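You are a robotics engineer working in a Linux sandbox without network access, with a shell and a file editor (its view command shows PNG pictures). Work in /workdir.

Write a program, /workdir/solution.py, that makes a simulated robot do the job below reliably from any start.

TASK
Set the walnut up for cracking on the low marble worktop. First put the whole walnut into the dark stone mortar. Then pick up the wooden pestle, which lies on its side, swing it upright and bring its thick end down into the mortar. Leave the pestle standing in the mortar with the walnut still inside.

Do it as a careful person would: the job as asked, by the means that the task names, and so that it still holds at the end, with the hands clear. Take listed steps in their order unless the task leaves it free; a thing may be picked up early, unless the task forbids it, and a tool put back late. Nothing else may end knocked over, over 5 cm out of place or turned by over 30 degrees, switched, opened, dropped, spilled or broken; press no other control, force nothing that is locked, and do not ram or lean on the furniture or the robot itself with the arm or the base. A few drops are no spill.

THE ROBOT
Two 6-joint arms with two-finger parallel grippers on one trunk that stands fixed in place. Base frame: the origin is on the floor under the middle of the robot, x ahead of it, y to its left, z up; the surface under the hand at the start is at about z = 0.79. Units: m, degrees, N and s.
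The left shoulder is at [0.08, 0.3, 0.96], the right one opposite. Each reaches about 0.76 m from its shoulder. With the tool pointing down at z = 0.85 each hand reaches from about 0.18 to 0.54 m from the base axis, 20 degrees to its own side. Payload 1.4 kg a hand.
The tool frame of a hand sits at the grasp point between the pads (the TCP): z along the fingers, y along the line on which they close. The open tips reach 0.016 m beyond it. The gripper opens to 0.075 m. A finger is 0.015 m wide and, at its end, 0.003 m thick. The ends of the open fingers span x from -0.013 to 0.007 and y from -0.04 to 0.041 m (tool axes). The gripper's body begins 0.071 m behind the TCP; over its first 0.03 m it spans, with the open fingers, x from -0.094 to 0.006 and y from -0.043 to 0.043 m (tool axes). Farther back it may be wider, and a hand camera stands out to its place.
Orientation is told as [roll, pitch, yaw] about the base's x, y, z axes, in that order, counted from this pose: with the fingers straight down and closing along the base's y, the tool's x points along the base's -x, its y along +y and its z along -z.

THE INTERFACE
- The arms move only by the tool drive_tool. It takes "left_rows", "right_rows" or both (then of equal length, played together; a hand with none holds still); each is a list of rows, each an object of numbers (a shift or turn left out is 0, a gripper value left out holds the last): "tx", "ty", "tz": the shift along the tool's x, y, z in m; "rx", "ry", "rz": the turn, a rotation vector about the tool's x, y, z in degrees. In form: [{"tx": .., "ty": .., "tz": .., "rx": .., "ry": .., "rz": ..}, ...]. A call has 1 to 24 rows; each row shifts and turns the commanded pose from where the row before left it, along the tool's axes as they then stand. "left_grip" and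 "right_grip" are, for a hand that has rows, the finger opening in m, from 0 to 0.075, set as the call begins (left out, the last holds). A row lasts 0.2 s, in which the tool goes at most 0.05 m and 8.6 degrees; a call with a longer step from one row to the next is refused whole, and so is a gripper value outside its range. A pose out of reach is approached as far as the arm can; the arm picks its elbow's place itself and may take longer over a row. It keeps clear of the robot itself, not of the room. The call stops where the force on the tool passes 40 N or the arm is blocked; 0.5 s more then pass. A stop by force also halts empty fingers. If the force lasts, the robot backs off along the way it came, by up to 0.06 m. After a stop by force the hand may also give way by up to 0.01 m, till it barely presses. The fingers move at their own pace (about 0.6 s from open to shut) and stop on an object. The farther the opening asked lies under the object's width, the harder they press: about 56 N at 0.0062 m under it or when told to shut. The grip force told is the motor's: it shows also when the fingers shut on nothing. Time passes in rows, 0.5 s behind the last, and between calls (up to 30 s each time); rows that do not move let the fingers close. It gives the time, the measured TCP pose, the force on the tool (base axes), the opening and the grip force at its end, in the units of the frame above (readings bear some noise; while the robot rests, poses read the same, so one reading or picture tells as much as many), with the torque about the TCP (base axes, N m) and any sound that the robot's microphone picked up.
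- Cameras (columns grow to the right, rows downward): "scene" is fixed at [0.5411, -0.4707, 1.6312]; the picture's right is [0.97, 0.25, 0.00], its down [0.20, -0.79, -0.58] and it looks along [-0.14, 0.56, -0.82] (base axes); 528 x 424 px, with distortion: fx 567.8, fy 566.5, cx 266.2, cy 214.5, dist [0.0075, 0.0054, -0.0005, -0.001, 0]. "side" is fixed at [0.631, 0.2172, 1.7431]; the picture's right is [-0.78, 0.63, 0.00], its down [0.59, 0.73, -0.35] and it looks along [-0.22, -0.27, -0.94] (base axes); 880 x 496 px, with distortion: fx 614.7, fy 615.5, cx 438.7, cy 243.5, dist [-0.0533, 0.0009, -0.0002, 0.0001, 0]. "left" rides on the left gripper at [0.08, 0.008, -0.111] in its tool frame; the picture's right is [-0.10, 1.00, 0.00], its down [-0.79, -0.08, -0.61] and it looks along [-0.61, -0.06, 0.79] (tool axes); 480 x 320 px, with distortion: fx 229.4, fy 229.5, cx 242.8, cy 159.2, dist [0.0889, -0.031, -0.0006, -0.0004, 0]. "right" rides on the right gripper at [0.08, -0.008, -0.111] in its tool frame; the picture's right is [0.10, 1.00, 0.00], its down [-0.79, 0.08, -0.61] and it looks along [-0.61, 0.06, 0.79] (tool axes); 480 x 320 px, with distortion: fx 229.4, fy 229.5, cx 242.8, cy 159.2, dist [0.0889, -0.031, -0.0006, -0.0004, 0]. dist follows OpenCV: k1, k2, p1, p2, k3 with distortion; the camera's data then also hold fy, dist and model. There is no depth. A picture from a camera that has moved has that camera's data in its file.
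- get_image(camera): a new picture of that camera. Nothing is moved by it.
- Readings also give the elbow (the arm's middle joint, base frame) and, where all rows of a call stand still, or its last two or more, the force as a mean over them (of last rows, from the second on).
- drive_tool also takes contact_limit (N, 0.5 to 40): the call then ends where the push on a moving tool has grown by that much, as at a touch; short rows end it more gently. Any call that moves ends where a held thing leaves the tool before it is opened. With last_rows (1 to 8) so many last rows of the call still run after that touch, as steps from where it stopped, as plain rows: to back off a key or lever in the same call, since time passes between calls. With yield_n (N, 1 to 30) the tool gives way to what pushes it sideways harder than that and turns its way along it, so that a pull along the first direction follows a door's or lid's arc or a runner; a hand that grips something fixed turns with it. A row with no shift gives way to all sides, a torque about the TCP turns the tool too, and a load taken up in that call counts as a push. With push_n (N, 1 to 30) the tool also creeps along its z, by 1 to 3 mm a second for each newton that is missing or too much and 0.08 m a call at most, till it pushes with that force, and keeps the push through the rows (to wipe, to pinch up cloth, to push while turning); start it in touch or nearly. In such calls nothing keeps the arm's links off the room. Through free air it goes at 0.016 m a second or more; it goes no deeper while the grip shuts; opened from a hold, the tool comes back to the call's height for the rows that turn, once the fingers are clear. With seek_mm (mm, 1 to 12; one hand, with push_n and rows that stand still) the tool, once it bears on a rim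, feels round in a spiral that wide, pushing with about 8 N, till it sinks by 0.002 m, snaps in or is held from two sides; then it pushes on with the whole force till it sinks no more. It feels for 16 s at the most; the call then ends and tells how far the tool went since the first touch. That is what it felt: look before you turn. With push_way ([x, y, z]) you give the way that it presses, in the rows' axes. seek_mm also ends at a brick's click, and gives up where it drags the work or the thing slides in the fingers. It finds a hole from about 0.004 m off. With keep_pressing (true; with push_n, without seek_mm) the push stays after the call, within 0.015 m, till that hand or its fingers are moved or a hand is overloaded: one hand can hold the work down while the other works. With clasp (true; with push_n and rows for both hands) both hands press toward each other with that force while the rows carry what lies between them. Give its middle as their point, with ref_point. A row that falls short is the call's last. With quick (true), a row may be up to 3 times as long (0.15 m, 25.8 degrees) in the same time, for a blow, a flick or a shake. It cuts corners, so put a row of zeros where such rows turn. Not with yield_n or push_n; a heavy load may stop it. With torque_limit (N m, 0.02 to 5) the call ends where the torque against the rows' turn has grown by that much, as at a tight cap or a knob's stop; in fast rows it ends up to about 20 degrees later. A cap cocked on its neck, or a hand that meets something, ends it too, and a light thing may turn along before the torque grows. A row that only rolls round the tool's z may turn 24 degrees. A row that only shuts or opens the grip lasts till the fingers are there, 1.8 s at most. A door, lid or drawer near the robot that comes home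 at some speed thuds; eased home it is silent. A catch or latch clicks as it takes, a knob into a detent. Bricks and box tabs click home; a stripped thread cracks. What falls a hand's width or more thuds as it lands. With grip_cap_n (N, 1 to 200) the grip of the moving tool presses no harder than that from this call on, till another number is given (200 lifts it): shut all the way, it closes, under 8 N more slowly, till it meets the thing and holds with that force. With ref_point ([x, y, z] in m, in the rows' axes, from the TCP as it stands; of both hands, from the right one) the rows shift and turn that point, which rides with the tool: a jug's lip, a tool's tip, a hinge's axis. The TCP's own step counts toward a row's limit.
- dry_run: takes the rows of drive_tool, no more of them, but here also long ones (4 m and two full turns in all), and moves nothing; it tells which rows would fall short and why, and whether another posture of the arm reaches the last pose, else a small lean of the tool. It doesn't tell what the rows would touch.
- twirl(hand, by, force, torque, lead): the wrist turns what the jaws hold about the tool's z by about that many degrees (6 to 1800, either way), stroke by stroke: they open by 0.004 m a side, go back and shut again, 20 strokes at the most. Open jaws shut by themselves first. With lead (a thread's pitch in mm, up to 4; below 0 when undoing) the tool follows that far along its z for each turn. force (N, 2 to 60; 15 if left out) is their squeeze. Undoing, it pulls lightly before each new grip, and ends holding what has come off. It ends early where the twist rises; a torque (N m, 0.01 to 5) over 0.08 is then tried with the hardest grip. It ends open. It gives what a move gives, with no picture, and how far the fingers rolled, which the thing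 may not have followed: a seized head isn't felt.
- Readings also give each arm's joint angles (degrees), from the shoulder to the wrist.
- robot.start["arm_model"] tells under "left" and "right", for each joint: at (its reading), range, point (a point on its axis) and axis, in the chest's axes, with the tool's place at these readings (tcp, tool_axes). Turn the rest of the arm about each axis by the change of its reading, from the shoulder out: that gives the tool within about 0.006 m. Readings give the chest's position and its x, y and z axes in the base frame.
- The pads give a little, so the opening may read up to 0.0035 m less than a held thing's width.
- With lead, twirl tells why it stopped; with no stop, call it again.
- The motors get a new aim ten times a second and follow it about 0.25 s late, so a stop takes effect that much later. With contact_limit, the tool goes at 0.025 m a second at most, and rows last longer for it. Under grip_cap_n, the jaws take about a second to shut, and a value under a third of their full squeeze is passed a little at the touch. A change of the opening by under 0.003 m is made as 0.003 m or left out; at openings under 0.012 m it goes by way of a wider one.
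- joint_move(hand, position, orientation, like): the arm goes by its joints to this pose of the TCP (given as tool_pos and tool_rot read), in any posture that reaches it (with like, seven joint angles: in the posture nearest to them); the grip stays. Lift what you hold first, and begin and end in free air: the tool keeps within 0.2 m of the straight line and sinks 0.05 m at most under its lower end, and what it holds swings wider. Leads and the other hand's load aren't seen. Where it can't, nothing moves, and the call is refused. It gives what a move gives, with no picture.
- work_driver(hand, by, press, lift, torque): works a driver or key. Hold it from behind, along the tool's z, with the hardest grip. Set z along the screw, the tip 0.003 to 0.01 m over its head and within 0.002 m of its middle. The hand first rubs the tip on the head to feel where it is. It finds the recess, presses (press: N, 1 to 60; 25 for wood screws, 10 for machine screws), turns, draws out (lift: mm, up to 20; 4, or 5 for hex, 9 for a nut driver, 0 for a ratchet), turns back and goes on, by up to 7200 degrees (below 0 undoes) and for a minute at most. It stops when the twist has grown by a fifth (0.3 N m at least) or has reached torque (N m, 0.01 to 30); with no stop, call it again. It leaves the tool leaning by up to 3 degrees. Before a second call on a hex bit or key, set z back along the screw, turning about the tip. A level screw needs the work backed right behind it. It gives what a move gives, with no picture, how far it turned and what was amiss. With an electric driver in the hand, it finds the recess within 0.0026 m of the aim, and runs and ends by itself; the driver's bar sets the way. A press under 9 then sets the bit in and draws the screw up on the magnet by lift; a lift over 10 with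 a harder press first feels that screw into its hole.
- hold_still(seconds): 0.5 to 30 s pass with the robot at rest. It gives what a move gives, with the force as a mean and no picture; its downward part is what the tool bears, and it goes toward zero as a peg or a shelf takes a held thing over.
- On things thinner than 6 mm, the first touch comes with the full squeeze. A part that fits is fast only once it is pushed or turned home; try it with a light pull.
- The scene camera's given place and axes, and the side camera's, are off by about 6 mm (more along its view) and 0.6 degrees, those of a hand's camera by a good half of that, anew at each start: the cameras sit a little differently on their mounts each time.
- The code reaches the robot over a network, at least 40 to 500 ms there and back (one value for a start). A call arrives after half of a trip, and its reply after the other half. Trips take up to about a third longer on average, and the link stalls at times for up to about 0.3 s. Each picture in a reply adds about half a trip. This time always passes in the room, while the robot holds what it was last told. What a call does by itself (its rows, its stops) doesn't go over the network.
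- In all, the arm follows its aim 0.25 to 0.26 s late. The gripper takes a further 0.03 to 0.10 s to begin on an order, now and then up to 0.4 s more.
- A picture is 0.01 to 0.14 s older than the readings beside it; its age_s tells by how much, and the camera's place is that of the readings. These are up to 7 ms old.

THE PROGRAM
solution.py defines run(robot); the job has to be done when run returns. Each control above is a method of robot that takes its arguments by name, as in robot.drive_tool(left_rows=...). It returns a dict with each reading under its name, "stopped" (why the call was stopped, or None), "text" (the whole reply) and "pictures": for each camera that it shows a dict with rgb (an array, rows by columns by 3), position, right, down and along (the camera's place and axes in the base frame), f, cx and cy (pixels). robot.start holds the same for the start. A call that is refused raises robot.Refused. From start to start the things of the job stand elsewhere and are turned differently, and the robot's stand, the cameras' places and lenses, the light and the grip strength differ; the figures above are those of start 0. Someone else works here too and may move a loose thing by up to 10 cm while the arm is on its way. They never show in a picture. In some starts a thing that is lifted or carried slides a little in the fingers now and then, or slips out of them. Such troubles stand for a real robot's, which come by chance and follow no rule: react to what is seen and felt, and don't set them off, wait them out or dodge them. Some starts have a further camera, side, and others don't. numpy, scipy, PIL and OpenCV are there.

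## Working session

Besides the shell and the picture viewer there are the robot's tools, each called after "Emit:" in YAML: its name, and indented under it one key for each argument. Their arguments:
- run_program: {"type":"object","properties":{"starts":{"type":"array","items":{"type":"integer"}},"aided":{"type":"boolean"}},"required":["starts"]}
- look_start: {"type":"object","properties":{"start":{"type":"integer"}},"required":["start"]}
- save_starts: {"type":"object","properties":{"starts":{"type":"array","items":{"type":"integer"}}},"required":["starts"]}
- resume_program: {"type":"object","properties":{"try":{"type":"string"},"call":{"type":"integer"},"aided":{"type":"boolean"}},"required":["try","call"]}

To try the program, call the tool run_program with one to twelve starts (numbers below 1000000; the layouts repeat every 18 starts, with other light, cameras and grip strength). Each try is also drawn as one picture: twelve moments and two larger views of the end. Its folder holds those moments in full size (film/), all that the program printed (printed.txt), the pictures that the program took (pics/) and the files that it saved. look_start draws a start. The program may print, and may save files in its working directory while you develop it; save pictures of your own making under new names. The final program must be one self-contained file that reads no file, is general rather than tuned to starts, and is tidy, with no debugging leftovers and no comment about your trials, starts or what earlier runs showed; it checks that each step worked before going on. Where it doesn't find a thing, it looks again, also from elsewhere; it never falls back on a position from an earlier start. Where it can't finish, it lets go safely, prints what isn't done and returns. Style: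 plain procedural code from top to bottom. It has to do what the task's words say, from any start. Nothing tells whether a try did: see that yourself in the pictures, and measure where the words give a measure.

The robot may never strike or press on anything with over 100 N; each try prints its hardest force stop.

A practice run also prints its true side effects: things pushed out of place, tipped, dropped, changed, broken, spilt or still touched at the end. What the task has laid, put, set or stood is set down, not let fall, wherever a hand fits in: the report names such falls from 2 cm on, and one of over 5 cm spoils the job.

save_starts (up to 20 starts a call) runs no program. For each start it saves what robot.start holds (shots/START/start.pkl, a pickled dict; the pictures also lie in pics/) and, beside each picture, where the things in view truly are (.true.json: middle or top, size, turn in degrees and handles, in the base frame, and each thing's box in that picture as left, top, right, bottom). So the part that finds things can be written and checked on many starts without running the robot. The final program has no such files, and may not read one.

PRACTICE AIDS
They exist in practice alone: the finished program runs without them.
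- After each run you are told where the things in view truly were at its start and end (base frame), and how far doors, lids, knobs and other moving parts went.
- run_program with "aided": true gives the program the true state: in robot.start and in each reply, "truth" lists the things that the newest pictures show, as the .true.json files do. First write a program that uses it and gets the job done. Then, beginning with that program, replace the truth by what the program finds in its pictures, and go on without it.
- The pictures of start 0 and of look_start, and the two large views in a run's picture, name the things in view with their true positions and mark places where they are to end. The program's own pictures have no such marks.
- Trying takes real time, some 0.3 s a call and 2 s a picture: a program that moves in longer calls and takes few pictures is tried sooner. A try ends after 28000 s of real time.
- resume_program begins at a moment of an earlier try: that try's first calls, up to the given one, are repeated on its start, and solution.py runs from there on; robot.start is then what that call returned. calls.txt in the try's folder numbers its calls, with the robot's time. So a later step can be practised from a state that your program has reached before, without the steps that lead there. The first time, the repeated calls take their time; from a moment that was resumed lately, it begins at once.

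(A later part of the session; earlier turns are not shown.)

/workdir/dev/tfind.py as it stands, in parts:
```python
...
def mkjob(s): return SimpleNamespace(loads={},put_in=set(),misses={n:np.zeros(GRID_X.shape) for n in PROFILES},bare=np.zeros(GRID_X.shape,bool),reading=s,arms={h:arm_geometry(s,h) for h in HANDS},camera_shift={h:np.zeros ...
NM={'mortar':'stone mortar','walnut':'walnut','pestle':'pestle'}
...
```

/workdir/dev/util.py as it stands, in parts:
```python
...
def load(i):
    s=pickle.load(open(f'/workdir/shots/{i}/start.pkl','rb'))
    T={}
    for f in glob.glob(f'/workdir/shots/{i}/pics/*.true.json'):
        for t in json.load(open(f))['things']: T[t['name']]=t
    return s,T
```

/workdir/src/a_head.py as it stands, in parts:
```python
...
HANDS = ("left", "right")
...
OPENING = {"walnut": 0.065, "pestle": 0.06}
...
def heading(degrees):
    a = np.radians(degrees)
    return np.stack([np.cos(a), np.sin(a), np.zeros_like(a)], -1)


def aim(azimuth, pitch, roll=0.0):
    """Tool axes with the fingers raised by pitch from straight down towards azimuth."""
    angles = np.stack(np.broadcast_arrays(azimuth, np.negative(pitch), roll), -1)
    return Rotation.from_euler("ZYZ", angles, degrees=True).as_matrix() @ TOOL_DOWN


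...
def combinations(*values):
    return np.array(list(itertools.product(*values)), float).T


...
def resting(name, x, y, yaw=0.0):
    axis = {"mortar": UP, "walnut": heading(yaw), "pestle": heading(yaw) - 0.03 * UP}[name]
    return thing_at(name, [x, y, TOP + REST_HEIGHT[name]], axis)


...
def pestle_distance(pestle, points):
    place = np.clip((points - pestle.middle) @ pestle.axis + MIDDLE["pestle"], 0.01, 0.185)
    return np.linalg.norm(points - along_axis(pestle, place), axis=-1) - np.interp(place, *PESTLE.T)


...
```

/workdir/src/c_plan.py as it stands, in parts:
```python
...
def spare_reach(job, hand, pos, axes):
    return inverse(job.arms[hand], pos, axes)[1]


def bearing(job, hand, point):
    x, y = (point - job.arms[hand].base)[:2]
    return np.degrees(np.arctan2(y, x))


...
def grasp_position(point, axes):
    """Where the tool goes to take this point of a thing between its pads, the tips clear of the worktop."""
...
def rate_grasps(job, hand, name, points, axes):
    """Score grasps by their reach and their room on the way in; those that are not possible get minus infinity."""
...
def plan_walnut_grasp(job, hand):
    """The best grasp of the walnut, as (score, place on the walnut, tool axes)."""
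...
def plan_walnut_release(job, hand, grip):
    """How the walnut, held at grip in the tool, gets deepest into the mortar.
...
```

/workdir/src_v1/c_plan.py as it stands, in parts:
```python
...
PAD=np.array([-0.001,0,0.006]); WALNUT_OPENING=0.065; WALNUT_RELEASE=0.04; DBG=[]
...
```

```bash
cd /workdir && cat src/d_move.py src/e_steps.py
```

```text
# ---------------------------------------------------------------- moving

def rows_through(pos, axes, poses, step, swing):
    """Rows that lead the tool from a pose through the given poses."""
    rows = []
    for next_pos, next_axes in poses:
        rotation = Rotation.from_matrix(axes.T @ next_axes).as_rotvec(degrees=True)
        count = int(max(1, np.ceil(np.linalg.norm(next_pos - pos) / step), np.ceil(np.linalg.norm(rotation) / swing)))
        for _ in range(count):
            values = np.r_[axes.T @ (next_pos - pos) / count, rotation / count]
            rows.append(dict(zip(("tx", "ty", "tz", "rx", "ry", "rz"), map(float, values))))
            axes = axes @ Rotation.from_rotvec(rotation / count, degrees=True).as_matrix()
        pos = next_pos
    return rows


def drive(job, hand, rows, **options):
    """Play rows with one hand, and check that nothing stopped it and that it still has its load."""
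    for first in range(0, len(rows), 24):
        job.reading = job.robot.drive_tool(**{hand + "_rows": rows[first:first + 24]}, **options)
        TRACE(job, hand, rows[first:first + 24], options)  #dev
        stopped = job.reading["stopped"]
        if stopped and hand in job.loads:
            job.reading = job.robot.drive_tool(**{hand + "_rows": [{}] * 6, hand + "_grip": 0.0}, grip_cap_n=GRIP)
            TRACE(job, hand, [], {})  #dev
        if hand in job.loads and finger_gap(job, hand) < 0.012:
            raise Trouble("the %s slipped out of the %s hand" % (job.loads.pop(hand).name, hand))
        if stopped:
            raise Trouble("the %s hand was stopped (%s)" % (hand, stopped))


def move(job, hand, pos, axes, step=0.01):
    """Move the tool straight to a pose."""
    drive(job, hand, rows_through(*tool_pose(job, hand), [(pos, axes)], step, 4.0))


def settle(job, hand, pos, axes, within):
    """Make up for what the soft joints have left undone of a move in free air."""
    for _ in range(2):
        here, here_axes = tool_pose(job, hand)
        if np.linalg.norm(here - pos) > within or Rotation.from_matrix(here_axes.T @ axes).magnitude() > 0.05:
            move(job, hand, pos, axes)


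def press_down(job, hand, rows, shift=np.zeros(3)):
    """Sink until the load bears lightly on something, and slide it by shift meanwhile."""
    pos, axes = tool_pose(job, hand)
    slide = rows_through(pos, axes, [(pos + shift, axes)], 0.0015, 1.0)
    drive(job, hand, slide + [{}] * (rows - len(slide)), push_n=3, push_way=list(map(float, axes.T @ -UP)))


def set_fingers(job, hand, gap, force=200):
    drive(job, hand, [{}] * 4, **{hand + "_grip": float(np.clip(gap, 0, OPEN))}, grip_cap_n=force)


def path_room(job, hand, joints):
    """At each point of a path, the room that the hand, its arm and its load have, and their height over the worktop."""
    pos, axes, _, _ = forward(job.arms[hand], joints)
    room = hand_room(job, hand, pos, axes, finger_gap(job, hand))
    points, radii = hand_balls(hand, finger_gap(job, hand))
    if hand in job.loads:
        load = job.loads[hand]
        line = along_axis(load, np.linspace(0.015, 2 * MIDDLE[load.name] - 0.015, 9))
        room = np.minimum(room, (room_around(job, pos[:, None] + line @ np.swapaxes(axes, 1, 2)) - 0.018).min(-1))
        points, radii = np.vstack([points, line]), np.r_[radii, np.full(len(line), 0.018)]
    return room, pos[:, 2] + (axes[:, 2] @ points.T - radii).min(-1) - TOP


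def travel(job, hand, pos, axes):
    """Go to a pose by way of the joints, over whatever stands between."""
    arm = job.arms[hand]
    here, here_axes = tool_pose(job, hand)
    start, goal = inverse(arm, here, here_axes)[0], inverse(arm, pos, axes)[0]
    start[1:] = np.clip(start[1:], arm.ranges[:, 0] + 2, arm.ranges[:, 1] - 2)
    end_room, end_height = path_room(job, hand, np.array([start, goal]))
    options = []
    for lifts in sorted(itertools.product((0, 4, 9, 16, 26), repeat=2), key=sum):
        corners = [start, start - [0, lifts[0], 0, 0, 0, 0], goal - [0, lifts[1], 0, 0, 0, 0], goal]
        path = [start]
        for a, b in zip(corners[:-1], corners[1:]):
            count = 4 * int(np.ceil(np.max(np.abs(b - a) / [3, 3, 4, 5, 5, 6])))
            path += [a + (b - a) * (k + 1) / count for k in range(count)]
        places, turns, _, _ = forward(arm, np.array(path))
        room, height = path_room(job, hand, np.array(path))
        away = np.linalg.norm(places[:, None] - [here, pos], axis=-1)
        tight = np.max(np.minimum((end_room + 0.15 * away).min(1), 0.03) - 0.004 - room)
        low = np.max(np.minimum((end_height + 0.4 * away).min(1), RIM + 0.015 - TOP) - 0.01 - height)
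        options.append((max(tight, 0) + 0.2 * max(low, 0), tight, list(zip(places[4::4], turns[4::4]))))
        if options[-1][0] == 0:
            break
    _, tight, poses = min(options, key=lambda option: option[0])
    NOTE("  travel", len(options), round(tight, 3), end_room.round(3))  #dev
    if tight > 0.02:
        raise Trouble("there is no free way for the %s hand" % hand)
    drive(job, hand, rows_through(here, here_axes, poses, 0.045, 8.0))
    settle(job, hand, pos, axes, within=0.012)


def park(job, hand):
    """Take a hand out of the way and out of the cameras' view of the work."""
    pos, axes = job.homes[hand]
    if np.linalg.norm(tool_pose(job, hand)[0] - pos) > 0.1:
        travel(job, hand, *raised(job, hand, pos, axes, 0.06))


# ---------------------------------------------------------------- finding the things

def fixed_views(job):
    return [look(job, camera) for camera in job.robot.start["pictures"] if camera not in HANDS]


def find_on_worktop(job, views, name, cover, least):
    """Find a resting thing in several views, but not where close looks have missed it twice.

    The thing keeps where each camera saw it.
    """
    allowed, fits = name == "mortar" or job.misses[name] < 2, {}
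    for view in views:
        as_seen = [fit_resting(view, thing, 0.025) for thing in cover if not thing.in_mortar]
        fits[view.camera] = find_in_view(view, name, allowed, cover + as_seen)
    fits = {camera: fit for camera, fit in fits.items() if fit is not None and certainty(fit) > least}
    for camera, fit in fits.items(): SHOW(camera, fit)  #dev
    if not fits:
        return None
    best = max(fits.values(), key=certainty)
    fits = {camera: fit for camera, fit in fits.items() if np.linalg.norm(fit.middle - best.middle) < 0.04}
    x, y, _ = np.average([fit.middle for fit in fits.values()], 0, [certainty(fit) for fit in fits.values()])
    thing = resting(name, x, y, np.degrees(np.arctan2(best.axis[1], best.axis[0])))
    thing.sightings = fits
    return thing


def walnut_in_mortar(place):
    walnut = thing_at("walnut", np.r_[place[:2], FLOOR + REST_HEIGHT["walnut"]], heading(0.0))
    walnut.in_mortar = True
    return walnut


def find_thing(job, views, name, least):
    """Find a thing on the worktop or in the mortar."""
    if name == "mortar":
        return find_on_worktop(job, views, name, [], least)
    mortar = job.things["mortar"]
    if name == "pestle":
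        lying = find_on_worktop(job, views, name, [mortar], least)
        for view in views if lying else ():
            fit = lying.sightings.get(view.camera)
            if fit and fit.seen > 0.75 and not (covered(view, [fit]) & covered(view, [mortar], 21)).any():
                return lying
        return find_pestle_in_mortar(aligned(views, mortar), mortar, 0.35 if "pestle" in job.put_in else 0.55) or lying
    cover = [job.things["pestle"]] if "pestle" in job.things else []
    inside = [find_walnut_in_mortar(view, mortar, cover) for view in aligned(views, mortar)]
    inside = [walnut for walnut in inside if walnut is not None]
    for walnut in inside: NOTE("inside", (walnut.middle - mortar.middle).round(3), round(walnut.quality, 2), round(walnut.seen, 2))  #dev
    if not inside:
        return find_on_worktop(job, views, name, [mortar] + cover, least)
    return walnut_in_mortar(np.average([fit.middle for fit in inside], 0, [fit.seen for fit in inside]))


def held_things(job):
    return [in_room(load, *tool_pose(job, hand)) for hand, load in job.loads.items()]


def look_from(job, hand, point, slant):
    """Bring a hand's camera to look at a point, and note where it shows the mortar; gives no view if it can't get there."""
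    try:
        travel(job, hand, *plan_view(job, hand, point, 0.3, slant))
    except Trouble as trouble:
        print("Cannot look from there: %s." % trouble)
        return []
    view = look(job, hand)
    if "mortar" in job.things:
        view.mortar = find_in_view(view, "mortar", around(job.things["mortar"].middle, 0.06), held_things(job))
        SHOW("from hand", view.mortar)  #dev
    return [view]


def look_across_mortar(job, hand):
    """A view from the side of what stands in the mortar or hangs over it."""
    return look_from(job, hand, np.r_[job.things["mortar"].middle[:2], RIM], (55, 75))


def locate(job, views, name):
    """Find a thing in these views, or else from other places, one after another."""
    places = [(np.array([x, y, TOP]), (0, 90)) for x, y in LOOKOUTS]
    if name != "mortar":
        places.insert(0, (np.r_[job.things["mortar"].middle[:2], FLOOR], (0, 28)))
    thing = find_thing(job, views, name, 0.3)
    while thing is None and places:
        point, slant = places.pop(0)
        hand = other(*job.loads) if job.loads else "left" if point[1] > 0 else "right"
        thing = find_thing(job, look_from(job, hand, point, slant) + fixed_views(job), name, 0.25)
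        park(job, hand)
    if thing is None and name == "walnut" and name in job.put_in:
        print("The walnut was let go inside the mortar and shows nowhere else, so the wall hides it.")
        thing = walnut_in_mortar(job.things["mortar"].middle)
    if thing is None:
        raise Lost("the %s is not to be found" % name)
    job.things[name] = thing
    SHOW("located %s" % thing.in_mortar, thing)  #dev


def inspect(job, hand, name, distance):
    """Correct a thing's place by the hand's camera from nearby; tells whether it is still there.

    What is in the mortar is corrected along with the mortar, and the mortar along with the walnut beside it.
    """
    if job.things[name].in_mortar:
        name = "mortar"
    thing = job.things[name]
    point, slant = (thing.middle + 0.05 * UP, (0, 65)) if name == "mortar" else (thing.middle, (0, 90))
    travel(job, hand, *plan_view(job, hand, point, distance, slant))
    view = look(job, hand)
    fit = find_in_view(view, name, around(thing.middle, 0.14))
    SHOW("close", fit)  #dev
    if fit is None or np.linalg.norm(fit.middle - thing.middle) > 0.04:
        job.misses[name] += around(thing.middle, 0.025)
        return False
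    if name == "mortar":
        shift, thing.sightings[hand] = (fit.middle - thing.middle) * [1, 1, 0], fit
        for moved in [thing] + [inside for inside in job.things.values() if inside.in_mortar]:
            moved.middle = moved.middle + shift
    else:
        job.things[name] = fit
    if name == "walnut":
        beside = find_in_view(view, "mortar", around(job.things["mortar"].middle, 0.14))
        SHOW("beside", beside)  #dev
        if beside is not None and certainty(beside) > 0.4:
            job.things["mortar"].middle[:2] = beside.middle[:2]
    return True


def mortar_in_place(job, views):
    """Whether the views that show the mortar show it where they last did."""
    sightings, verdicts = job.things["mortar"].sightings, []
    for view in views:
        if view.camera in sightings:
            fit = fit_resting(view, sightings[view.camera], 0.01, held_things(job))
            SHOW("still? %s %.3f" % (view.camera, np.linalg.norm(fit.middle - sightings[view.camera].middle)), fit)  #dev
            if fit.seen > (0.25 if view.camera in HANDS else 0.4):
                verdicts.append(fit.quality > 0.5 and np.linalg.norm(fit.middle - sightings[view.camera].middle) < 0.012)
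    return any(verdicts) or not verdicts


# ---------------------------------------------------------------- taking and laying down

def approach(job, hand, pos, axes):
    """Travel to a low pose by way of one above the mortar's height, and see at both that the mortar has not been moved."""
    above = raised(job, hand, pos, axes, max(RIM + 0.045 - pos[2], 0.02))
    for pose in (above, (pos, axes)):
        travel(job, hand, *pose)
        if not mortar_in_place(job, fixed_views(job)):
            move(job, hand, *above)
            locate(job, fixed_views(job), "mortar")
            raise Trouble("the mortar has been moved")


def turn_of(thing):
    """The turn about the vertical that a grasp has to follow."""
    return turn(UP, np.degrees(np.arctan2(thing.axis[1], thing.axis[0])) if thing.name == "pestle" else 0.0)


def follow(job, hand, name, first):
    """Correct a lying thing's place by the hand's camera on the way to it; tells whether it is still there."""
    before = job.things[name]
    if not in_sight(job, *tool_pose(job, hand), before.middle):
        return True
    view = look(job, hand)
    fit = fit_resting(view, before, 0.012)
    if name == "pestle" and not first:      # from so near its ends may not show, and the fit may slide along it
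        spread = turn_of(before) @ np.diag([0.0007, 0.02, 0.002])
        steady = fit_outline([view], before, spread, np.diag([0.5, 0.5, 10]), 0.008, pivot=view.pivot)
        NOTE("loose %.2f steady %.2f" % (fit.quality, steady.quality))  #dev
        if fit.quality < steady.quality + 0.15 or np.linalg.norm(fit.middle - before.middle) > 0.015:
            fit = steady
    SHOW("follow", fit)  #dev
    there = fit.filled > 0.55 and np.linalg.norm(fit.middle - before.middle) < 0.025
    if there and fit.quality > 0.45:
        job.things[name] = fit
    return there


def see_load(job, hand):
    """Find by the hand's camera how its load lies between the fingers."""
    pos, axes = tool_pose(job, hand)
    load, view = job.loads[hand], look(job, hand)
    if load.name == "walnut":
        spreads = axes @ np.diag([0.006, 0.001, 0.006]), np.diag([20, 20, 20])
        fit = fit_outline([view], in_room(load, pos, axes), *spreads, 0.01)
        fit.axis = axes @ load.axis
    else:
        guesses = [thing_at(load.name, PAD + swing @ (load.middle - PAD), swing @ load.axis)
                   for swing in (turn([0, 1, 0], degrees) for degrees in (0, 4, -4, -15, -30))]
        spreads = axes @ np.diag([0.004, 0.001, 0.003]), axes @ np.diag([0.01, 5, 1])
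        fits = [fit_outline([view], in_room(guess, pos, axes), *spreads, 0.008) for guess in guesses]
        fit = max(fits, key=lambda fit: fit.quality - 0.012 * angle_between(fit.axis, axes @ load.axis))
        NOTE([(round(f.quality, 2), round(angle_between(f.axis, axes @ load.axis))) for f in fits])  #dev
    SHOW("held", fit)  #dev
    if fit.quality > 0.55 and fit.filled > 0.55:
        job.loads[hand] = in_tool(fit, pos, axes)
    NOTE("load", load.middle.round(4), load.axis.round(3), "->", job.loads[hand].middle.round(4), job.loads[hand].axis.round(3))  #dev


def back_off(job, hand):
    """Draw the open fingers away from what lies between them."""
    pos, axes = tool_pose(job, hand)
    move(job, hand, pos + 0.065 * approach_way(axes), axes)


def grip(job, hand, name):
    """Shut the fingers on a thing; where they catch only the walnut's edge, feel for it farther off, then nearer."""
    shifts = [0.009, -0.018] if name == "walnut" else []
    set_fingers(job, hand, 0, GRIP)
    while not NARROWEST[name] < finger_gap(job, hand) < 0.04:
        touched = finger_gap(job, hand) > 0.012
        set_fingers(job, hand, OPENING[name])
        if not (touched and shifts):
            back_off(job, hand)
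            raise Trouble("the %s hand missed the %s" % (hand, name))
        pos, axes = tool_pose(job, hand)
        shift = shifts.pop(0) * unit((axes @ (PAD - EYE)) * [1, 1, 0])
        NOTE("TROUBLE regrip", shift.round(4))  #dev
        move(job, hand, pos + shift + 0.002 * UP, axes, 0.005)
        job.things[name].middle += tool_pose(job, hand)[0] - pos
        set_fingers(job, hand, 0, GRIP)


def take(job, hand, name, grasp):
    """Bring the open fingers round a thing, looking on the way, then grip it and lift it."""
    score, place, axes = grasp
    if score == -np.inf:
        raise Trouble("the %s hand cannot get at the %s" % (hand, name))
    lying = not job.things[name].in_mortar
    found_again = job.misses[name][around(job.things[name].middle, CELL)].any()
    own_axes = turn_of(job.things[name]).T @ axes
    set_fingers(job, hand, OPENING[name] if lying else OPEN)
    for stage, back in enumerate((0.05, 0.022, 0.0, 0.0)):
        axes = turn_of(job.things[name]) @ own_axes
        pos = grasp_position(along_axis(job.things[name], place), axes) + back * approach_way(axes)
        if stage == 0:
            approach(job, hand, pos, axes)
        elif np.linalg.norm(tool_pose(job, hand)[0] - pos) > 0.006:
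            move(job, hand, pos, axes, 0.008)
        else:
            continue
        if lying and not follow(job, hand, name, stage == 0) and not found_again:
            job.misses[name] += around(job.things[name].middle, 0.025)
            back_off(job, hand)
            raise Trouble("the %s is no longer where it was seen" % name)
    NOTE("target", grasp_position(along_axis(job.things[name], place), axes).round(4), tool_pose(job, hand)[0])  #dev
    grip(job, hand, name)
    pos, axes = tool_pose(job, hand)
    load = in_tool(job.things.pop(name), pos, axes)
    job.put_in.discard(name)
    axis = load.axis if name == "pestle" else np.cross(axes[2], [0, -1, 0])
    job.loads[hand] = thing_at(name, load.middle * [1, 0, 1], axis * [1, 0, 1])
    move(job, hand, *raised(job, hand, pos, axes, 0.05))
    see_load(job, hand)


def let_go(job, hand):
    """Open the fingers, first by a little so that the load comes to rest, and back away from it."""
    load = job.loads.pop(hand)
    job.things[load.name] = in_room(load, *tool_pose(job, hand))
    set_fingers(job, hand, finger_gap(job, hand) + 0.008)
    set_fingers(job, hand, OPENING[load.name])
    back_off(job, hand)


def lay_down(job, hand, taker):
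    """Lay the hand's load on a free part of the worktop."""
    pos, axes = plan_rest(job, hand, job.loads[hand], taker)
    NOTE("rest", DBG, pos.round(4))  #dev
    approach(job, hand, pos + 0.03 * UP, axes)
    press_down(job, hand, 18)
    PEEK(job, "laid")  #dev
    if abs(tool_pose(job, hand)[0][2] - pos[2]) > 0.018:
        raise Trouble("the %s did not come down on the worktop" % job.loads[hand].name)
    let_go(job, hand)


# ---------------------------------------------------------------- the job

def put_walnut_in(job):
    """Take the walnut, lower it into the mortar as far as the hand fits, and let it go."""
    hand = max(HANDS, key=lambda h: walnut_prospects(job, h))
    if not inspect(job, hand, "walnut", 0.26):
        raise Trouble("the walnut is no longer where it was seen")
    take(job, hand, "walnut", plan_walnut_grasp(job, hand))
    for attempt in range(4):
        if attempt:
            locate(job, fixed_views(job), "mortar")
        if not inspect(job, hand, "mortar", 0.22 + 0.06 * attempt) and attempt < 3:
            continue
        see_load(job, hand)
        cost, over, pos, axes = plan_walnut_release(job, hand, job.loads[hand].middle)
        NOTE("release", cost, DBG, pos.round(4))  #dev
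        if cost == np.inf:
            raise Trouble("the %s hand cannot reach into the mortar" % hand)
        travel(job, hand, over, axes)
        if not mortar_in_place(job, [look(job, hand)] + fixed_views(job)):
            continue
        for share in (0.6, 0.25, 0.0):
            move(job, hand, pos + share * (over - pos), axes, 0.007)
        PEEK(job, "at release")  #dev
        if tool_pose(job, hand)[0][2] < pos[2] + 0.018:
            break
        move(job, hand, over, axes)
    else:
        raise Trouble("the walnut does not get into the mortar")
    del job.loads[hand]
    set_fingers(job, hand, finger_gap(job, hand) + 0.01)
    job.put_in.add("walnut")
    move(job, hand, over + 0.015 * UP, axes)


def sight_pestle(job, hand, views):
    """Correct the held pestle's pose by how the cameras show it over the mortar."""
    pos, axes = tool_pose(job, hand)
    expected = in_room(job.loads[hand], pos, axes)
    views = aligned(views, job.things["mortar"])
    for view in views:
        view.free = np.maximum(view.free, cv2.dilate((view.brown > 0.8).astype(np.float32), np.ones((9, 9), np.uint8)))
    fits = [fit_outline(views, thing_at("pestle", expected.middle - sag * UP, expected.axis),
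                        np.diag([0.012, 0.012, 0.004 * len(views)]), np.diag([4, 4, 0.01]), 0.025)
            for sag in SAGS[:2 * len(views) - 1]]
    for fit in fits: SHOW("sighted", fit)  #dev
    fit = max(fits, key=lambda fit: fit.quality * fit.seen ** 0.5, default=None)
    if fit is not None and fit.quality > 0.4 and fit.seen > 0.3:
        RELATE(job, expected, fit)  #dev
        job.loads[hand] = in_tool(fit, pos, axes)


def foot_of(job, hand):
    return along_axis(in_room(job.loads[hand], *tool_pose(job, hand)), 0.0)


def lower_pestle(job, hand, azimuth, side):
    """Lower the thick end along the mortar's wall and edge the walnut aside; gives its height over the floor."""
    for stage in (ENTERED, AT_WALL):
        move(job, hand, *stand_pose(job, job.loads[hand], azimuth, side, stage), 0.008)
    press_down(job, hand, 20)
    PEEK(job, "first touch %s" % (foot_of(job, hand) - np.r_[job.things["mortar"].middle[:2], FLOOR]).round(3))  #dev
    for _ in range(3):
        if foot_of(job, hand)[2] < FLOOR + 0.006:
            break
        press_down(job, hand, 12, -0.005 * heading(side))
        PEEK(job, "slid %s" % (foot_of(job, hand) - np.r_[job.things["mortar"].middle[:2], FLOOR]).round(3))  #dev
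    return foot_of(job, hand)[2] - FLOOR


def stand_pestle(job, hand):
    """Swing the held pestle upright, bring it down in the mortar beside the walnut, and lean it on the rim."""
    avoid = np.clip(60 * (job.things["walnut"].middle - job.things["mortar"].middle), -1.5, 1.5) * [1, 1, 0]
    for _ in range(5):
        score, azimuth, side = plan_stand(job, hand, job.loads[hand], avoid)
        NOTE("stand", round(score, 2), DBG, avoid.round(2))  #dev
        if score == -np.inf:
            raise Trouble("the pestle cannot be stood in the mortar as it is held")
        travel(job, hand, *stand_pose(job, job.loads[hand], azimuth, side, OVER))
        views = fixed_views(job)
        if not mortar_in_place(job, views):
            locate(job, views, "mortar")
            continue
        sight_pestle(job, hand, look_across_mortar(job, other(hand)) + views)
        settle(job, hand, *stand_pose(job, job.loads[hand], azimuth, side, OVER), within=0.012)
        if lower_pestle(job, hand, azimuth, side) < 0.013:
            break
        pos, axes = tool_pose(job, hand)
        move(job, hand, pos + 0.1 * UP, axes)
        avoid = 1.5 * heading(side)
    else:
        raise Trouble("the pestle does not reach the mortar's floor")

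    pos, axes = tool_pose(job, hand)
    foot = foot_of(job, hand)
    for degrees in (15, 13, 11, 9):
        lean = Rotation.align_vectors([leaning(degrees, heading(side))], [axes @ job.loads[hand].axis])[0].as_matrix()
        leaned = foot + lean @ (pos - foot) + 0.008 * UP, lean @ axes
        if spare_reach(job, hand, *leaned) > 8:
            break
    NOTE("lean", degrees, spare_reach(job, hand, *leaned).round())  #dev
    move(job, hand, *leaned, 0.005)
    PEEK(job, "leaned")  #dev
    let_go(job, hand)
    PEEK(job, "let go")  #dev


def put_pestle_in(job):
    """Take the pestle and stand it in the mortar; where it lies awkwardly for that, lay it down better first."""
    reach = {hand: plan_fetch(job, hand)[0] for hand in HANDS}
    stander = max(HANDS, key=lambda h: plan_stand(job, h, pestle_in_hand(WAIST, 0))[0] + max(reach[h], -3))
    hand = stander if reach[stander] > -np.inf else other(stander)
    for wanted in (5.5, 4.5, -np.inf):
        if not inspect(job, hand, "pestle", 0.27):
            raise Trouble("the pestle is no longer where it was seen")
        grasp = plan_pestle_grasp(job, hand)
        NOTE("grasp", grasp[:2], grasp[2] is not None and angle_between(grasp[2][:, 2], -UP))  #dev
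        if hand == stander and grasp[0] >= (3.0 if job.things["pestle"].axis[2] > 0.4 else wanted):
            break
        take(job, hand, "pestle", plan_fetch(job, hand))
        lay_down(job, hand, stander)
        if hand != stander:
            return
    take(job, hand, "pestle", grasp)
    stand_pestle(job, hand)
    job.put_in.add("pestle")


def take_pestle_out(job):
    """Lay the pestle back on the worktop, to make way for the walnut."""
    hand = max(HANDS, key=lambda h: plan_fetch(job, h)[0])
    if not inspect(job, hand, "pestle", 0.27):
        raise Trouble("the pestle is no longer where it was seen")
    take(job, hand, "pestle", plan_fetch(job, hand))
    lay_down(job, hand, hand)


def clear_hands(job):
    """Set down whatever is still held, open the fingers and take both hands out of the way."""
    for hand in HANDS:
        if hand in job.loads:
            lay_down(job, hand, hand)
        if finger_gap(job, hand) < 0.012:
            set_fingers(job, hand, 0.05)
            back_off(job, hand)
        park(job, hand)


def next_step(job):
    """See how things stand and give the step that comes next; None when the job is done."""
    views = fixed_views(job)
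    TELL("survey")  #dev
    locate(job, views, "mortar")
    if "pestle" not in job.put_in:
        locate(job, views, "pestle")
    if "pestle" in job.put_in or job.things["pestle"].in_mortar:
        hand = "left" if job.things["mortar"].middle[1] > 0.1 else "right"
        views += look_across_mortar(job, hand)
        park(job, hand)
        locate(job, views, "pestle")
    pestle, walnut = job.things["pestle"], job.things.get("walnut")
    if pestle.in_mortar and walnut is not None and walnut.in_mortar:
        job.things["walnut"] = find_thing(job, views, "walnut", 0.5) or walnut      # the pestle may hide it
    else:
        locate(job, views, "walnut")
    if not pestle.in_mortar or angle_between(pestle.axis, UP) > 40:
        job.put_in.discard("pestle")
    if not job.things["walnut"].in_mortar:
        return take_pestle_out if pestle.in_mortar else put_walnut_in
    return None if "pestle" in job.put_in else put_pestle_in


def give_up(job):
    """Leave the hands empty and clear, and say what is not done."""
    try:
        clear_hands(job)
    except (Trouble, job.robot.Refused) as trouble:
        print("Setting down where the hand is, for %s." % trouble)
        for hand in list(job.loads):
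            with contextlib.suppress(Trouble, job.robot.Refused):
                for _ in range(3):
                    press_down(job, hand, 24)
                let_go(job, hand)
    if "walnut" in job.things and job.things["walnut"].in_mortar:
        print("Not done: the walnut is in the mortar, but the pestle has not been seen standing in it.")
    else:
        print("Not done: the walnut has not been seen in the mortar, and the pestle has not been stood beside it.")


def run(robot):
    job = SimpleNamespace(robot=robot, reading=robot.start, things={}, loads={}, put_in=set(),
                          bare=np.zeros(GRID_X.shape, bool), misses={name: np.zeros(GRID_X.shape) for name in PROFILES},
                          camera_shift={hand: np.zeros(3) for hand in HANDS},
                          arms={hand: arm_geometry(robot.start, hand) for hand in HANDS})
    job.homes = {hand: tool_pose(job, hand) for hand in HANDS}
    for hand in HANDS:
        job.camera_shift[hand] = calibrate_camera(job, make_view(job, hand, robot.start["pictures"][hand]))

    for _ in range(12):
        try:
            clear_hands(job)
            step = next_step(job)
            if step is None:
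                print("The walnut is in the mortar and the pestle stands in it.")
                return
            step(job)
        except Lost as trouble:
            print("Giving up: %s." % trouble)
            break
        except (Trouble, robot.Refused) as trouble:
            print("Trying again: %s." % trouble)
            NOTE("TROUBLE", trouble)  #dev
    give_up(job)
```

```bash
cd /workdir && cat dev/t31.py; echo ------; cat dev/t30.py; echo ------; cat dev/build.sh; cat dev/dbg.py; head -30 runs/032_start2/calls.txt | cut -c1-150
```

```text
import sys; sys.path.insert(0,'dev')
from tfind import *
exec(open('src/c_plan.py').read())
from multiprocessing import Pool
from collections import Counter
s,T=load(0); job=mkjob(s)
L=[{n:np.array(load(i)[1][NM[n]]['centre'][:2]) for n in NM} for i in range(18)]
def wide(job,hand):
    walnut=job.things['walnut']
    swing,pitch,roll=combinations(range(-135,136,15),range(0,61,5),range(-105,106,15))
    axes=aim(bearing(job,hand,walnut.middle)+swing,pitch,roll)
    axes=axes[(np.abs(axes[:,2,1])<0.3)&(axes[:,2,0]<0.3)]
    axes=axes[spare_reach(job,hand,walnut.middle,axes)>3]
    if not len(axes): return -np.inf
    return rate_grasps(job,hand,'walnut',walnut.middle,axes).max()
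def one(k):
    rng=np.random.default_rng(k); P=dict(L[k%18]); n=('mortar','walnut','pestle')[(k//18)%3]
    P[n]=P[n]+rng.uniform(.04,.1)*heading(rng.uniform(0,360))[:2]
    job.things={m:resting(m,*P[m]) for m in P}
    if np.linalg.norm(P['mortar']-P['walnut'])<.075 or pestle_distance(job.things['pestle'],job.things['mortar'].middle*[1,1,0]+[0,0,.806])<.06: return None
    if P['mortar'][0]<.38 or P['walnut'][0]<.33: return None
    rel={h:plan_walnut_release(job,h,PAD)[0]<np.inf for h in HANDS}; g0={h:plan_walnut_grasp(job,h)[0]>-np.inf for h in HANDS}
    res='ok' if any(rel[h] and g0[h] for h in HANDS) else None
    if res is None:
        g1={h:wide(job,h)>-np.inf for h in HANDS}
        res='norelease' if not any(rel.values()) else 'wide' if any(rel[h] and g1[h] for h in HANDS) else 'handover' if any(g1.values()) else 'nograsp'
    st=any(plan_stand(job,h,pestle_in_hand(WAIST,0))[0]>-np.inf for h in HANDS); f=any(plan_fetch(job,h)[0]>-np.inf for h in HANDS)
    return n,res,st,f,k%18,P['mortar'].round(3),P['walnut'].round(3),P['pestle'].round(3)
if __name__=='__main__':
    R=[r for r in Pool(2).map(one,range(18*3*int(sys.argv[1]))) if r]
    for k,v in sorted(Counter(r[:4] for r in R).items()): print(k,v)
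    for r in R:
        if r[1] not in('ok',) or not r[2] or not r[3]: print(*r)
------
import sys; sys.path.insert(0,'dev')
from tfind import *
exec(open('src/c_plan.py').read())
from multiprocessing import Pool
s,T=load(0); job=mkjob(s)
def wide(job,hand):
    walnut=job.things['walnut']
    swing,pitch,roll=combinations(range(-135,136,15),range(0,76,7),range(-105,106,15))
    axes=aim(bearing(job,hand,walnut.middle)+swing,pitch,roll)
    axes=axes[(np.abs(axes[:,2,1])<0.3)&(axes[:,2,0]<0.3)]
    axes=axes[spare_reach(job,hand,walnut.middle,axes)>3]
    if not len(axes): return -np.inf
    return rate_grasps(job,hand,'walnut',walnut.middle,axes).max()
def one(m):
    job.things={'mortar':resting('mortar',*m)}; out=[]
    for mode in (0,1,2):
        OPENING['walnut']=.065 if mode<2 else .046; row=[]
        for a in range(0,360,30):
            ok=None
            for r in (.16,.145,.13,.115,.1,.09,.08,.07,.06):
                job.things['walnut']=resting('walnut',*(np.r_[m]+r*heading(float(a))[:2]))
                if max((plan_walnut_grasp(job,h)[0] if mode==0 else wide(job,h)) for h in HANDS)>-np.inf: ok=r
                else: break
            row.append('%3d'%(ok*1e3) if ok else ' --')
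        out.append('%s mode %d: %s'%(m,mode,' '.join(row)))
    return '\n'.join(out)
if __name__=='__main__':
    print('                      ',' '.join('%3d'%a for a in range(0,360,30)))
    for r in Pool(2).map(one,[(.44,-.05),(.52,-.11),(.62,-.05),(.71,-.05)]): print(r)
------
cd /workdir; (cat src/a_head.py src/b_vision.py src/c_plan.py src/d_move.py src/e_steps.py; echo "FLAGS='$*'"; cat dev/dbg.py) > solution.py; python3 -c "import ast;ast.parse(open('solution.py').read())"
import pickle
NM={'mortar':'stone mortar','walnut':'walnut','pestle':'pestle'}
LOG=[]; CALLS=[0]; TRUTH={}; LINES=[]
def NOTE(*a): LINES.append(' '.join(str(x) for x in a).replace('np.float64',''))
def _truth(r):
    tr=r.get('truth',[]); tr=tr.get('things',[]) if isinstance(tr,dict) else tr
    for t in tr: TRUTH[t['name']]=t
def TRACE(job,hand,rows,options):
    r=job.reading; CALLS[0]+=1
    NOTE('    c%d t%.0f %s n%d %s -> %s %s gap %.4f F%s %s'%(CALLS[0],r['t'],hand[0],len(rows),{k:np.round(v,3).tolist() for k,v in options.items()} or '',r[hand+'_tool_pos'],r[hand+'_tool_rot'],r[hand+'_finger_gap'],r[hand+'_ft_force'],r['stopped'] or ''),
      *[l[:160] for l in r['text'].split('\n') if 'reach' in l or 'sound' in l or 'heard' in l or 'push' in l])
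def look(job,camera):
    r=job.robot.get_image(camera=camera); CALLS[0]+=1
    _truth(r)
    LOG.append(dict(camera=camera,picture=r['pictures'][camera],reading={k:v for k,v in job.reading.items() if k not in('pictures','text')},shift=dict(job.camera_shift),truth=dict(TRUTH),things={k:(v.middle,v.axis) for k,v in job.things.items() if v is not None}))
    return make_view(job,camera,r['pictures'][camera])
def SHOW(label,fit):
    if fit is None: NOTE(label,'none #%d'%(len(LOG)-1)); return
    t=TRUTH.get(NM[fit.name]); 
    NOTE(label,'#%d'%(len(LOG)-1),fit.name,fit.middle.round(4),fit.axis.round(2),'q %.2f seen %.2f fill %.2f apart %.2f strain %.1f'%(fit.quality,fit.seen,fit.filled,fit.apart,fit.strain) if hasattr(fit,'strain') else 'q %.2f'%fit.quality, '' if t is None else 'vs truth %s'%((fit.middle-t['centre'])*1e3).round(0))
    if LOG: LOG[-1].setdefault('fits',[]).append((fit.name,fit.middle,fit.axis))
def TELL(label):
    NOTE('TRUE',label,'#%d'%(len(LOG)-1),*['%s %s y%s t%s z%s |'%(n,t['centre'],t.get('yaw'),t.get('tilt'),t.get('foot_top_z')) for n in NM for t in [TRUTH.get(NM[n])] if t])
def SAVE():
    pickle.dump(LOG,open('log.pkl','wb')); open('trace.txt','w').write('\n'.join(LINES)+'\n')
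def PEEK(job,label):
    if TRUTH: look(job,'scene'); TELL(label)
    else: NOTE(label)
def RELATE(job,expected,seen):
    m=np.r_[job.things['mortar'].middle[:2],TOP+0.058]
    if TRUTH:
        t=np.array(TRUTH['pestle']['centre'])-TRUTH['stone mortar']['centre']
        NOTE('  relative error: kin',((expected.middle-m-t)*1e3).round(),'seen',((seen.middle-m-t)*1e3).round(),'tilt kin %.1f seen %.1f true %s'%(angle_between(expected.axis,UP),angle_between(seen.axis,UP),TRUTH['pestle']['tilt']))
    else: NOTE('  seen-kin',((seen.middle-expected.middle)*1e3).round(),'tilt kin %.1f seen %.1f'%(angle_between(expected.axis,UP),angle_between(seen.axis,UP)))
_run=run
def run(robot):
    try: _run(robot)
    finally: SAVE()
if 'noside' in FLAGS:
    def fixed_views(job): return [look(job,'scene')]
if 'drop' in FLAGS:
    _drive=drive; DROP={}
    def drive(job,hand,rows,**options):
        if not DROP:
            rng=np.random.default_rng(int(abs(job.robot.start['pictures']['scene']['position'][0])*1e5)); DROP['rng']=rng
            DROP['walnut']=int(rng.integers(1,30)) if 'dropw' in FLAGS else -1
            DROP['pestle']=int(rng.integers(1,21) if rng.random()<.3 else rng.integers(24,62)) if 'dropp' in FLAGS else -1
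            NOTE('DROP plan',DROP['walnut'],DROP['pestle'])
        if hand in job.loads and not options and DROP[job.loads[hand].name]>0:
            n=job.loads[hand].name; k=DROP[n]; DROP[n]-=len(rows)
            if k<=len(rows):
                _drive(job,hand,rows[:k]); DROP[n]=-1
                for g in (0.075,0.0):
                    job.reading=job.robot.drive_tool(**{hand+'_rows':[{}]*6,hand+'_grip':g})
                NOTE('TROUBLE DROPPED',n,job.reading[hand+'_tool_pos'],job.reading[hand+'_tool_rot'],job.reading[hand+'_finger_gap'])
                return _drive(job,hand,[{}])
        _drive(job,hand,rows,**options)
if 'offgrip' in FLAGS:
    _grip=grip; ONCE=[1]
    def grip(job,hand,name):
        if name=='walnut' and ONCE:
            ONCE.clear(); pos,axes=tool_pose(job,hand); m=job.things['mortar'].middle
            d=0.019 if m[0]>0.66 and job.things['walnut'].middle[0]>0.6 else -0.011
            move(job,hand,pos+d*unit((axes@(PAD-EYE))*[1,1,0])+0.002*UP,axes,0.005)
            job.things[name].middle+=tool_pose(job,hand)[0]-pos; NOTE('target forced',d)
        _grip(job,hand,name)
if 'short' in FLAGS:
    _next=next_step
    def next_step(job):
        step=_next(job)
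        return None if step is put_pestle_in else step
1 0.7 s get_image
2 0.9 s get_image
3 9.5 s drive_tool
4 9.6 s get_image
5 13.2 s drive_tool
6 13.2 s get_image
7 13.4 s get_image
8 21.6 s drive_tool
9 21.9 s get_image
10 25.8 s drive_tool
11 25.9 s get_image
12 26.0 s get_image
13 33.4 s drive_tool
14 33.5 s get_image
15 37.2 s drive_tool
16 37.3 s get_image
17 37.5 s get_image
18 45.1 s drive_tool
19 45.2 s get_image
20 49.0 s drive_tool
21 49.1 s get_image
22 49.3 s get_image
23 56.9 s drive_tool
24 57.0 s get_image
25 60.9 s drive_tool
26 61.0 s get_image
27 61.1 s get_image
28 68.8 s drive_tool
29 68.8 s get_image
30 72.5 s drive_tool
```

```bash
cd /workdir && diff src_v7/c_plan.py src_v8/c_plan.py; diff src_v7/e_steps.py src_v8/e_steps.py; diff src_v7/a_head.py src_v8/a_head.py
```

```text
124,125c124,125
<     askew = np.abs(axes[:, 2, 1])
<     score -= 2.0 * (1 + axes[:, 2, 2]) + 3 * askew + (askew > 0.14) + twist / 300 + 0.2 * np.abs(axes[:, :, 1] @ walnut.axis)
---
>     askew, lengthwise = np.abs(axes[:, 2, 1]), np.abs(axes[:, :, 1] @ walnut.axis)
>     score -= 2.0 * (1 + axes[:, 2, 2]) + 3 * askew + (askew > 0.14) + twist / 300 + 0.2 * lengthwise
255,294d254
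< 
< 
< def prospects(job):
<     """How well the hands can do what is still to do, as things stand; minus infinity if they cannot."""
<     score = max(plan_fetch(job, hand)[0] for hand in HANDS)
<     score += max(plan_stand(job, hand, pestle_in_hand(WAIST, 0))[0] for hand in HANDS)
<     if not job.things["walnut"].in_mortar:
<         score += max(walnut_prospects(job, hand) for hand in HANDS)
<     return score
< 
< 
< def plan_pinch(job, hand, shift):
<     """The best pinch of the mortar's rim for sliding it by shift, as (score, tool position, tool axes)."""
<     side, across, pitch = combinations(range(0, 360, 15), (-90, 90), range(0, 76, 5))
<     axes = aim(side + across, pitch)
<     pos = along_axis(job.things["mortar"], 0.102) + 0.058 * heading(side) - axes @ PAD
<     places = [pos, pos + shift, pos + 0.04 * approach_way(axes)]
<     spare = np.min([spare_reach(job, hand, place, axes) for place in places], 0)
<     room = hand_room(job, hand, pos, axes, 0.04)
<     score = np.where((spare > 3) & (room > 0.004), np.minimum(spare, 20) / 10 - pitch / 60, -np.inf)
<     best = score.argmax()
<     DBG[:] = [float(x) for x in (side[best], across[best], pitch[best], spare[best].round(), room[best].round(3))]  #dev
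<     return score[best], pos[best], axes[best]
< 
< 
< def plan_slide(job):
<     """The hand and the shift of the mortar that give the best prospects; None if no shift helps."""
<     mortar, best, plan = job.things["mortar"], -np.inf, None
<     carried = ["mortar"] + [name for name, thing in job.things.items() if thing.in_mortar]
<     for shift in SLIDE * heading(np.arange(0, 360, 20)):
<         moved = thing_at("mortar", mortar.middle + shift, UP)
<         on_worktop = (moved.middle[:2] >= np.minimum((0.42, -0.22), mortar.middle[:2])).all()
<         if not on_worktop or room_around(job, along_axis(moved, 0.016), carried, worktop=False) < 0.055:
<             continue
<         score, hand = max((plan_pinch(job, hand, shift)[0], hand) for hand in HANDS)
<         if score > -np.inf:
<             score += prospects(SimpleNamespace(**{**vars(job), "things": {**job.things, "mortar": moved}}))
<         if score > best:
<             best, plan = score, (hand, shift)
<     return plan
268,295d267
< def slide_mortar(job, hand, shift):
<     """Pinch the mortar's rim and slide it a little, so that the hands can get at everything."""
<     NOTE("slide", hand, shift.round(3))  #dev
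<     if not inspect(job, hand, "mortar", 0.25):
<         raise Trouble("the mortar is no longer where it was seen")
<     score, pos, axes = plan_pinch(job, hand, shift)
<     NOTE("pinch", hand, score, DBG, pos.round(4))  #dev
<     if score == -np.inf:
<         raise Trouble("the %s hand cannot get at the mortar's rim" % hand)
<     set_fingers(job, hand, 0.04)
<     approach(job, hand, pos + 0.04 * approach_way(axes), axes)
<     move(job, hand, pos, axes, 0.008)
<     settle(job, hand, pos, axes, within=0.005)
<     set_fingers(job, hand, 0)
<     PEEK(job, "pinched")  #dev
<     job.mortar_slid = finger_gap(job, hand) > 0.003
<     try:
<         if job.mortar_slid:
<             pos, axes = tool_pose(job, hand)
<             move(job, hand, pos + shift, axes, 0.004)
<             settle(job, hand, pos + shift, axes, within=0.008)
<             job.things["mortar"].middle += shift
<             PEEK(job, "slid mortar")  #dev
<     finally:
<         set_fingers(job, hand, 0.04)
<         back_off(job, hand)
< 
< 
461,464d432
<     if not pestle.in_mortar and not job.mortar_slid and prospects(job) == -np.inf:
<         slide = plan_slide(job)
<         if slide is not None:
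<             return lambda job: slide_mortar(job, *slide)
488c456
<     job = SimpleNamespace(robot=robot, reading=robot.start, things={}, loads={}, put_in=set(), mortar_slid=False,
---
>     job = SimpleNamespace(robot=robot, reading=robot.start, things={}, loads={}, put_in=set(),
42d41
< SLIDE = 0.042                   # so far the mortar may be slid, once, where it is in the hands' way
```

```bash
cd /workdir && cat > dev/t41.py <<'E'
import sys; sys.path.insert(0,'dev')
from tfind import *
exec(open('src/c_plan.py').read())
from multiprocessing import Pool
from collections import Counter
s,T=load(0); job=mkjob(s)
L=[{n:np.array(load(i)[1][NM[n]]['centre'][:2]) for n in NM} for i in range(18)]
def wide(job,hand,ask,opening):
    OPENING['walnut']=opening
    walnut=job.things['walnut']
    swing,pitch,roll=combinations(range(-135,136,7),range(0,76,5),range(-180,180,12))
    axes=aim(bearing(job,hand,walnut.middle)+swing,pitch,roll)
    axes=axes[(np.abs(axes[:,2,1])<ask)&(axes[:,2,0]<0.3)]
    axes=axes[spare_reach(job,hand,grasp_position(walnut.middle,axes),axes)>3]
    r=-np.inf if not len(axes) else rate_grasps(job,hand,'walnut',walnut.middle,axes).max()
    OPENING['walnut']=.065
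    return r>-np.inf
def one(k):
    rng=np.random.default_rng(k); lay=(1,2,9,17)[k%4]; P=dict(L[lay]); n='mortar'
    P[n]=P[n]+rng.uniform(.05,.1)*heading(rng.uniform(0,360))[:2]
    job.things={m:resting(m,*P[m]) for m in P}
    if np.linalg.norm(P['mortar']-P['walnut'])<.075 or pestle_distance(job.things['pestle'],job.things['mortar'].middle*[1,1,0]+[0,0,.806])<.06: return None
    if P['mortar'][0]<.38: return None
    rel={h:plan_walnut_release(job,h,PAD)[0]<np.inf for h in HANDS}; g0={h:plan_walnut_grasp(job,h)[0]>-np.inf for h in HANDS}
    if any(rel[h] and g0[h] for h in HANDS): return lay,'ok'
    if not any(rel.values()): return lay,'norelease',P['mortar'].round(3)
    out=[''.join(h[0]+('' if rel[h] else '!') for h in HANDS if wide(job,h,a,o)) for a,o in ((.25,.065),(.25,.05),(.4,.05),(.55,.05))]
    return lay,'blocked',P['mortar'].round(3),P['walnut'].round(3),np.linalg.norm(P['mortar']-P['walnut']).round(3),out
if __name__=='__main__':
    for l in (1,2,9,17): print(l,L[l])
    R=[r for r in Pool(2).map(one,range(int(sys.argv[1])),4) if r]
    for k,v in sorted(Counter(r[:2] for r in R).items()): print(k,v)
    for r in sorted(R,key=lambda r:r[0]):
        if r[1]!='ok': print(*r)
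E
time python3 dev/t41.py 240
```

```text
1 {'mortar': array([ 0.67, -0.04]), 'walnut': array([ 0.649, -0.169]), 'pestle': array([0.6 , 0.15])}
2 {'mortar': array([ 0.441, -0.042]), 'walnut': array([ 0.612, -0.102]), 'pestle': array([0.55, 0.15])}
9 {'mortar': array([ 0.463, -0.109]), 'walnut': array([ 0.486, -0.223]), 'pestle': array([0.5, 0.1])}
17 {'mortar': array([ 0.471, -0.015]), 'walnut': array([ 0.595, -0.103]), 'pestle': array([0.55, 0.2 ])}
(1, 'ok') 49
(2, 'blocked') 4
(2, 'ok') 40
(9, 'ok') 37
(17, 'blocked') 7
(17, 'ok') 49
2 blocked [ 0.513 -0.065] [ 0.612 -0.102] 0.106 ['', 'r', 'r', 'r']
2 blocked [ 0.498 -0.116] [ 0.612 -0.102] 0.115 ['', '', '', 'lr']
2 blocked [ 0.483 -0.107] [ 0.612 -0.102] 0.129 ['r', 'r', 'lr', 'lr']
2 blocked [ 0.522 -0.089] [ 0.612 -0.102] 0.091 ['', '', '', 'r']
17 blocked [ 0.505 -0.093] [ 0.595 -0.103] 0.091 ['', '', 'r', 'r']
17 blocked [ 0.508 -0.085] [ 0.595 -0.103] 0.089 ['', '', 'r', 'r']
17 blocked [ 0.537 -0.055] [ 0.595 -0.103] 0.075 ['r', 'r', 'r', 'r']
17 blocked [ 0.491 -0.112] [ 0.595 -0.103] 0.104 ['', '', 'r', 'lr']
17 blocked [ 0.503 -0.072] [ 0.595 -0.103] 0.097 ['r', 'r', 'r', 'r']
17 blocked [ 0.497 -0.11 ] [ 0.595 -0.103] 0.098 ['', '', '', 'lr']
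17 blocked [ 0.524 -0.071] [ 0.595 -0.103] 0.078 ['', '', 'r', 'r']
real	1m13.532s
user	2m11.347s
sys	0m11.315s
```

```bash
cd /workdir && cat runs/032_start2/trace.txt | cut -c1-190 | head -30; ls runs | grep 172187; grep -n "rate_grasps\|grasp_position" src/*.py | cut -c1-170
```

```text
TRUE survey #1
scene #1 mortar [ 0.4543 -0.0319  0.8515] [ 0. -0.  1.] q 0.99 seen 1.00 fill 0.93 apart 0.90 strain 0.9 
side #1 mortar [ 0.4398 -0.0424  0.85  ] [ 0. -0.  1.] q 0.85 seen 1.00 fill 0.92 apart 1.00 strain 1.6 
located False #1 mortar [ 0.4473 -0.037   0.848 ] [0. 0. 1.] q 0.00 
scene #1 pestle [0.562  0.1606 0.8066] [ 1.    0.01 -0.03] q 1.00 seen 1.00 fill 0.89 apart 0.69 strain 1.3 
side #1 pestle [0.5493 0.1503 0.8061] [ 1.   -0.   -0.03] q 0.99 seen 1.00 fill 0.86 apart 1.00 strain 0.1 
located False #1 pestle [0.5547 0.1547 0.8065] [ 1.   -0.   -0.03] q 0.00 
scene #1 walnut [ 0.6255 -0.094   0.806 ] [ 1.   -0.04  0.  ] q 0.95 seen 1.00 fill 0.89 apart 1.00 strain 0.2 
side #1 walnut [ 0.6099 -0.1019  0.8056] [ 0.97 -0.26 -0.  ] q 0.96 seen 1.00 fill 0.87 apart 1.00 strain 0.3 
located False #1 walnut [ 0.6178 -0.0979  0.8055] [ 1.   -0.04  0.  ] q 0.00 
  travel 2 -0.01 [0.078 0.036]
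    c3 t10 r n16  -> [0.5412, -0.1271, 0.9468] [0.1, -20.7, 19.7] gap 0.0750 F[1.1, 0.6, 0.2] 
close none #2
TROUBLE the walnut is no longer where it was seen
  travel 1 -0.014 [0.04  0.133]
    c5 t13 r n14  -> [0.405, -0.3018, 0.9368] [-0.7, -8.9, 0.4] gap 0.0750 F[5.5, 1.0, 2.9] 
TRUE survey #4
scene #4 mortar [ 0.5134 -0.1053  0.8512] [ 0. -0.  1.] q 1.00 seen 1.00 fill 0.95 apart 1.00 strain 0.8 
side #4 mortar [ 0.4969 -0.1153  0.8518] [ 0. -0.  1.] q 0.99 seen 1.00 fill 0.97 apart 0.92 strain 1.0 
located False #4 mortar [ 0.5054 -0.1101  0.848 ] [0. 0. 1.] q 0.00 
scene #4 pestle [0.562  0.1606 0.8066] [ 1.    0.01 -0.03] q 1.00 seen 1.00 fill 0.90 apart 0.67 strain 1.3 
side #4 pestle [0.5488 0.1503 0.8061] [ 1.   -0.   -0.03] q 0.98 seen 1.00 fill 0.85 apart 1.00 strain 0.1 
located False #4 pestle [0.5545 0.1548 0.8065] [ 1.   -0.   -0.03] q 0.00 
scene #4 walnut [ 0.6254 -0.0938  0.806 ] [ 1.   -0.08  0.  ] q 0.97 seen 1.00 fill 0.88 apart 1.00 strain 0.2 
side #4 walnut [ 0.6104 -0.1007  0.8055] [ 0.89 -0.46 -0.  ] q 1.00 seen 0.37 fill 0.78 apart 1.00 strain 0.5 
located False #4 walnut [ 0.6204 -0.0961  0.8055] [ 1.   -0.08  0.  ] q 0.00 
  travel 3 -0.017 [0.043 0.049]
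    c8 t22 l n14  -> [0.4874, -0.0019, 0.9703] [-0.4, -30.0, -35.1] gap 0.0750 F[5.1, -3.1, 3.7] 
close #5 walnut [ 0.5942 -0.0809  0.7983] [ 0.99 -0.12 -0.04] q 0.89 seen 1.00 fill 0.78 apart 1.00 strain 1.0 
beside #5 mortar [ 0.4947 -0.1016  0.8394] [ 0.07 -0.03  1.  ] q 0.88 seen 0.79 fill 0.98 apart 0.86 strain 2.2 
021_start172187
023_start172187
src/c_plan.py:89:def grasp_position(point, axes):
src/c_plan.py:103:def rate_grasps(job, hand, name, points, axes):
src/c_plan.py:105:    pos = grasp_position(points, axes)
src/c_plan.py:122:    score = rate_grasps(job, hand, "walnut", walnut.middle, axes)
src/c_plan.py:204:    score = rate_grasps(job, hand, "pestle", along_axis(pestle, place), axes) - np.abs(tilt) / 60
src/c_plan.py:221:        load = in_tool(pestle, grasp_position(along_axis(pestle, place), axes), axes)
src/c_plan.py:241:    again = np.max([rate_grasps(job, taker, load.name, point, aim(yaw, tilt)) - (tilt + 5) / 20 for tilt in (-5, 3, 20)], 0)
src/c_plan.py:243:    score = rate_grasps(job, hand, load.name, pos + axes @ PAD + 0.012 * UP, axes) + again + 2 * sample(bare, cells).min(1)
src/e_steps.py:236:        pos = grasp_position(along_axis(job.things[name], place), axes) + back * approach_way(axes)
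src/e_steps.py:247:    NOTE("target", grasp_position(along_axis(job.things[name], place), axes).round(4), tool_pose(job, hand)[0])  #dev
```

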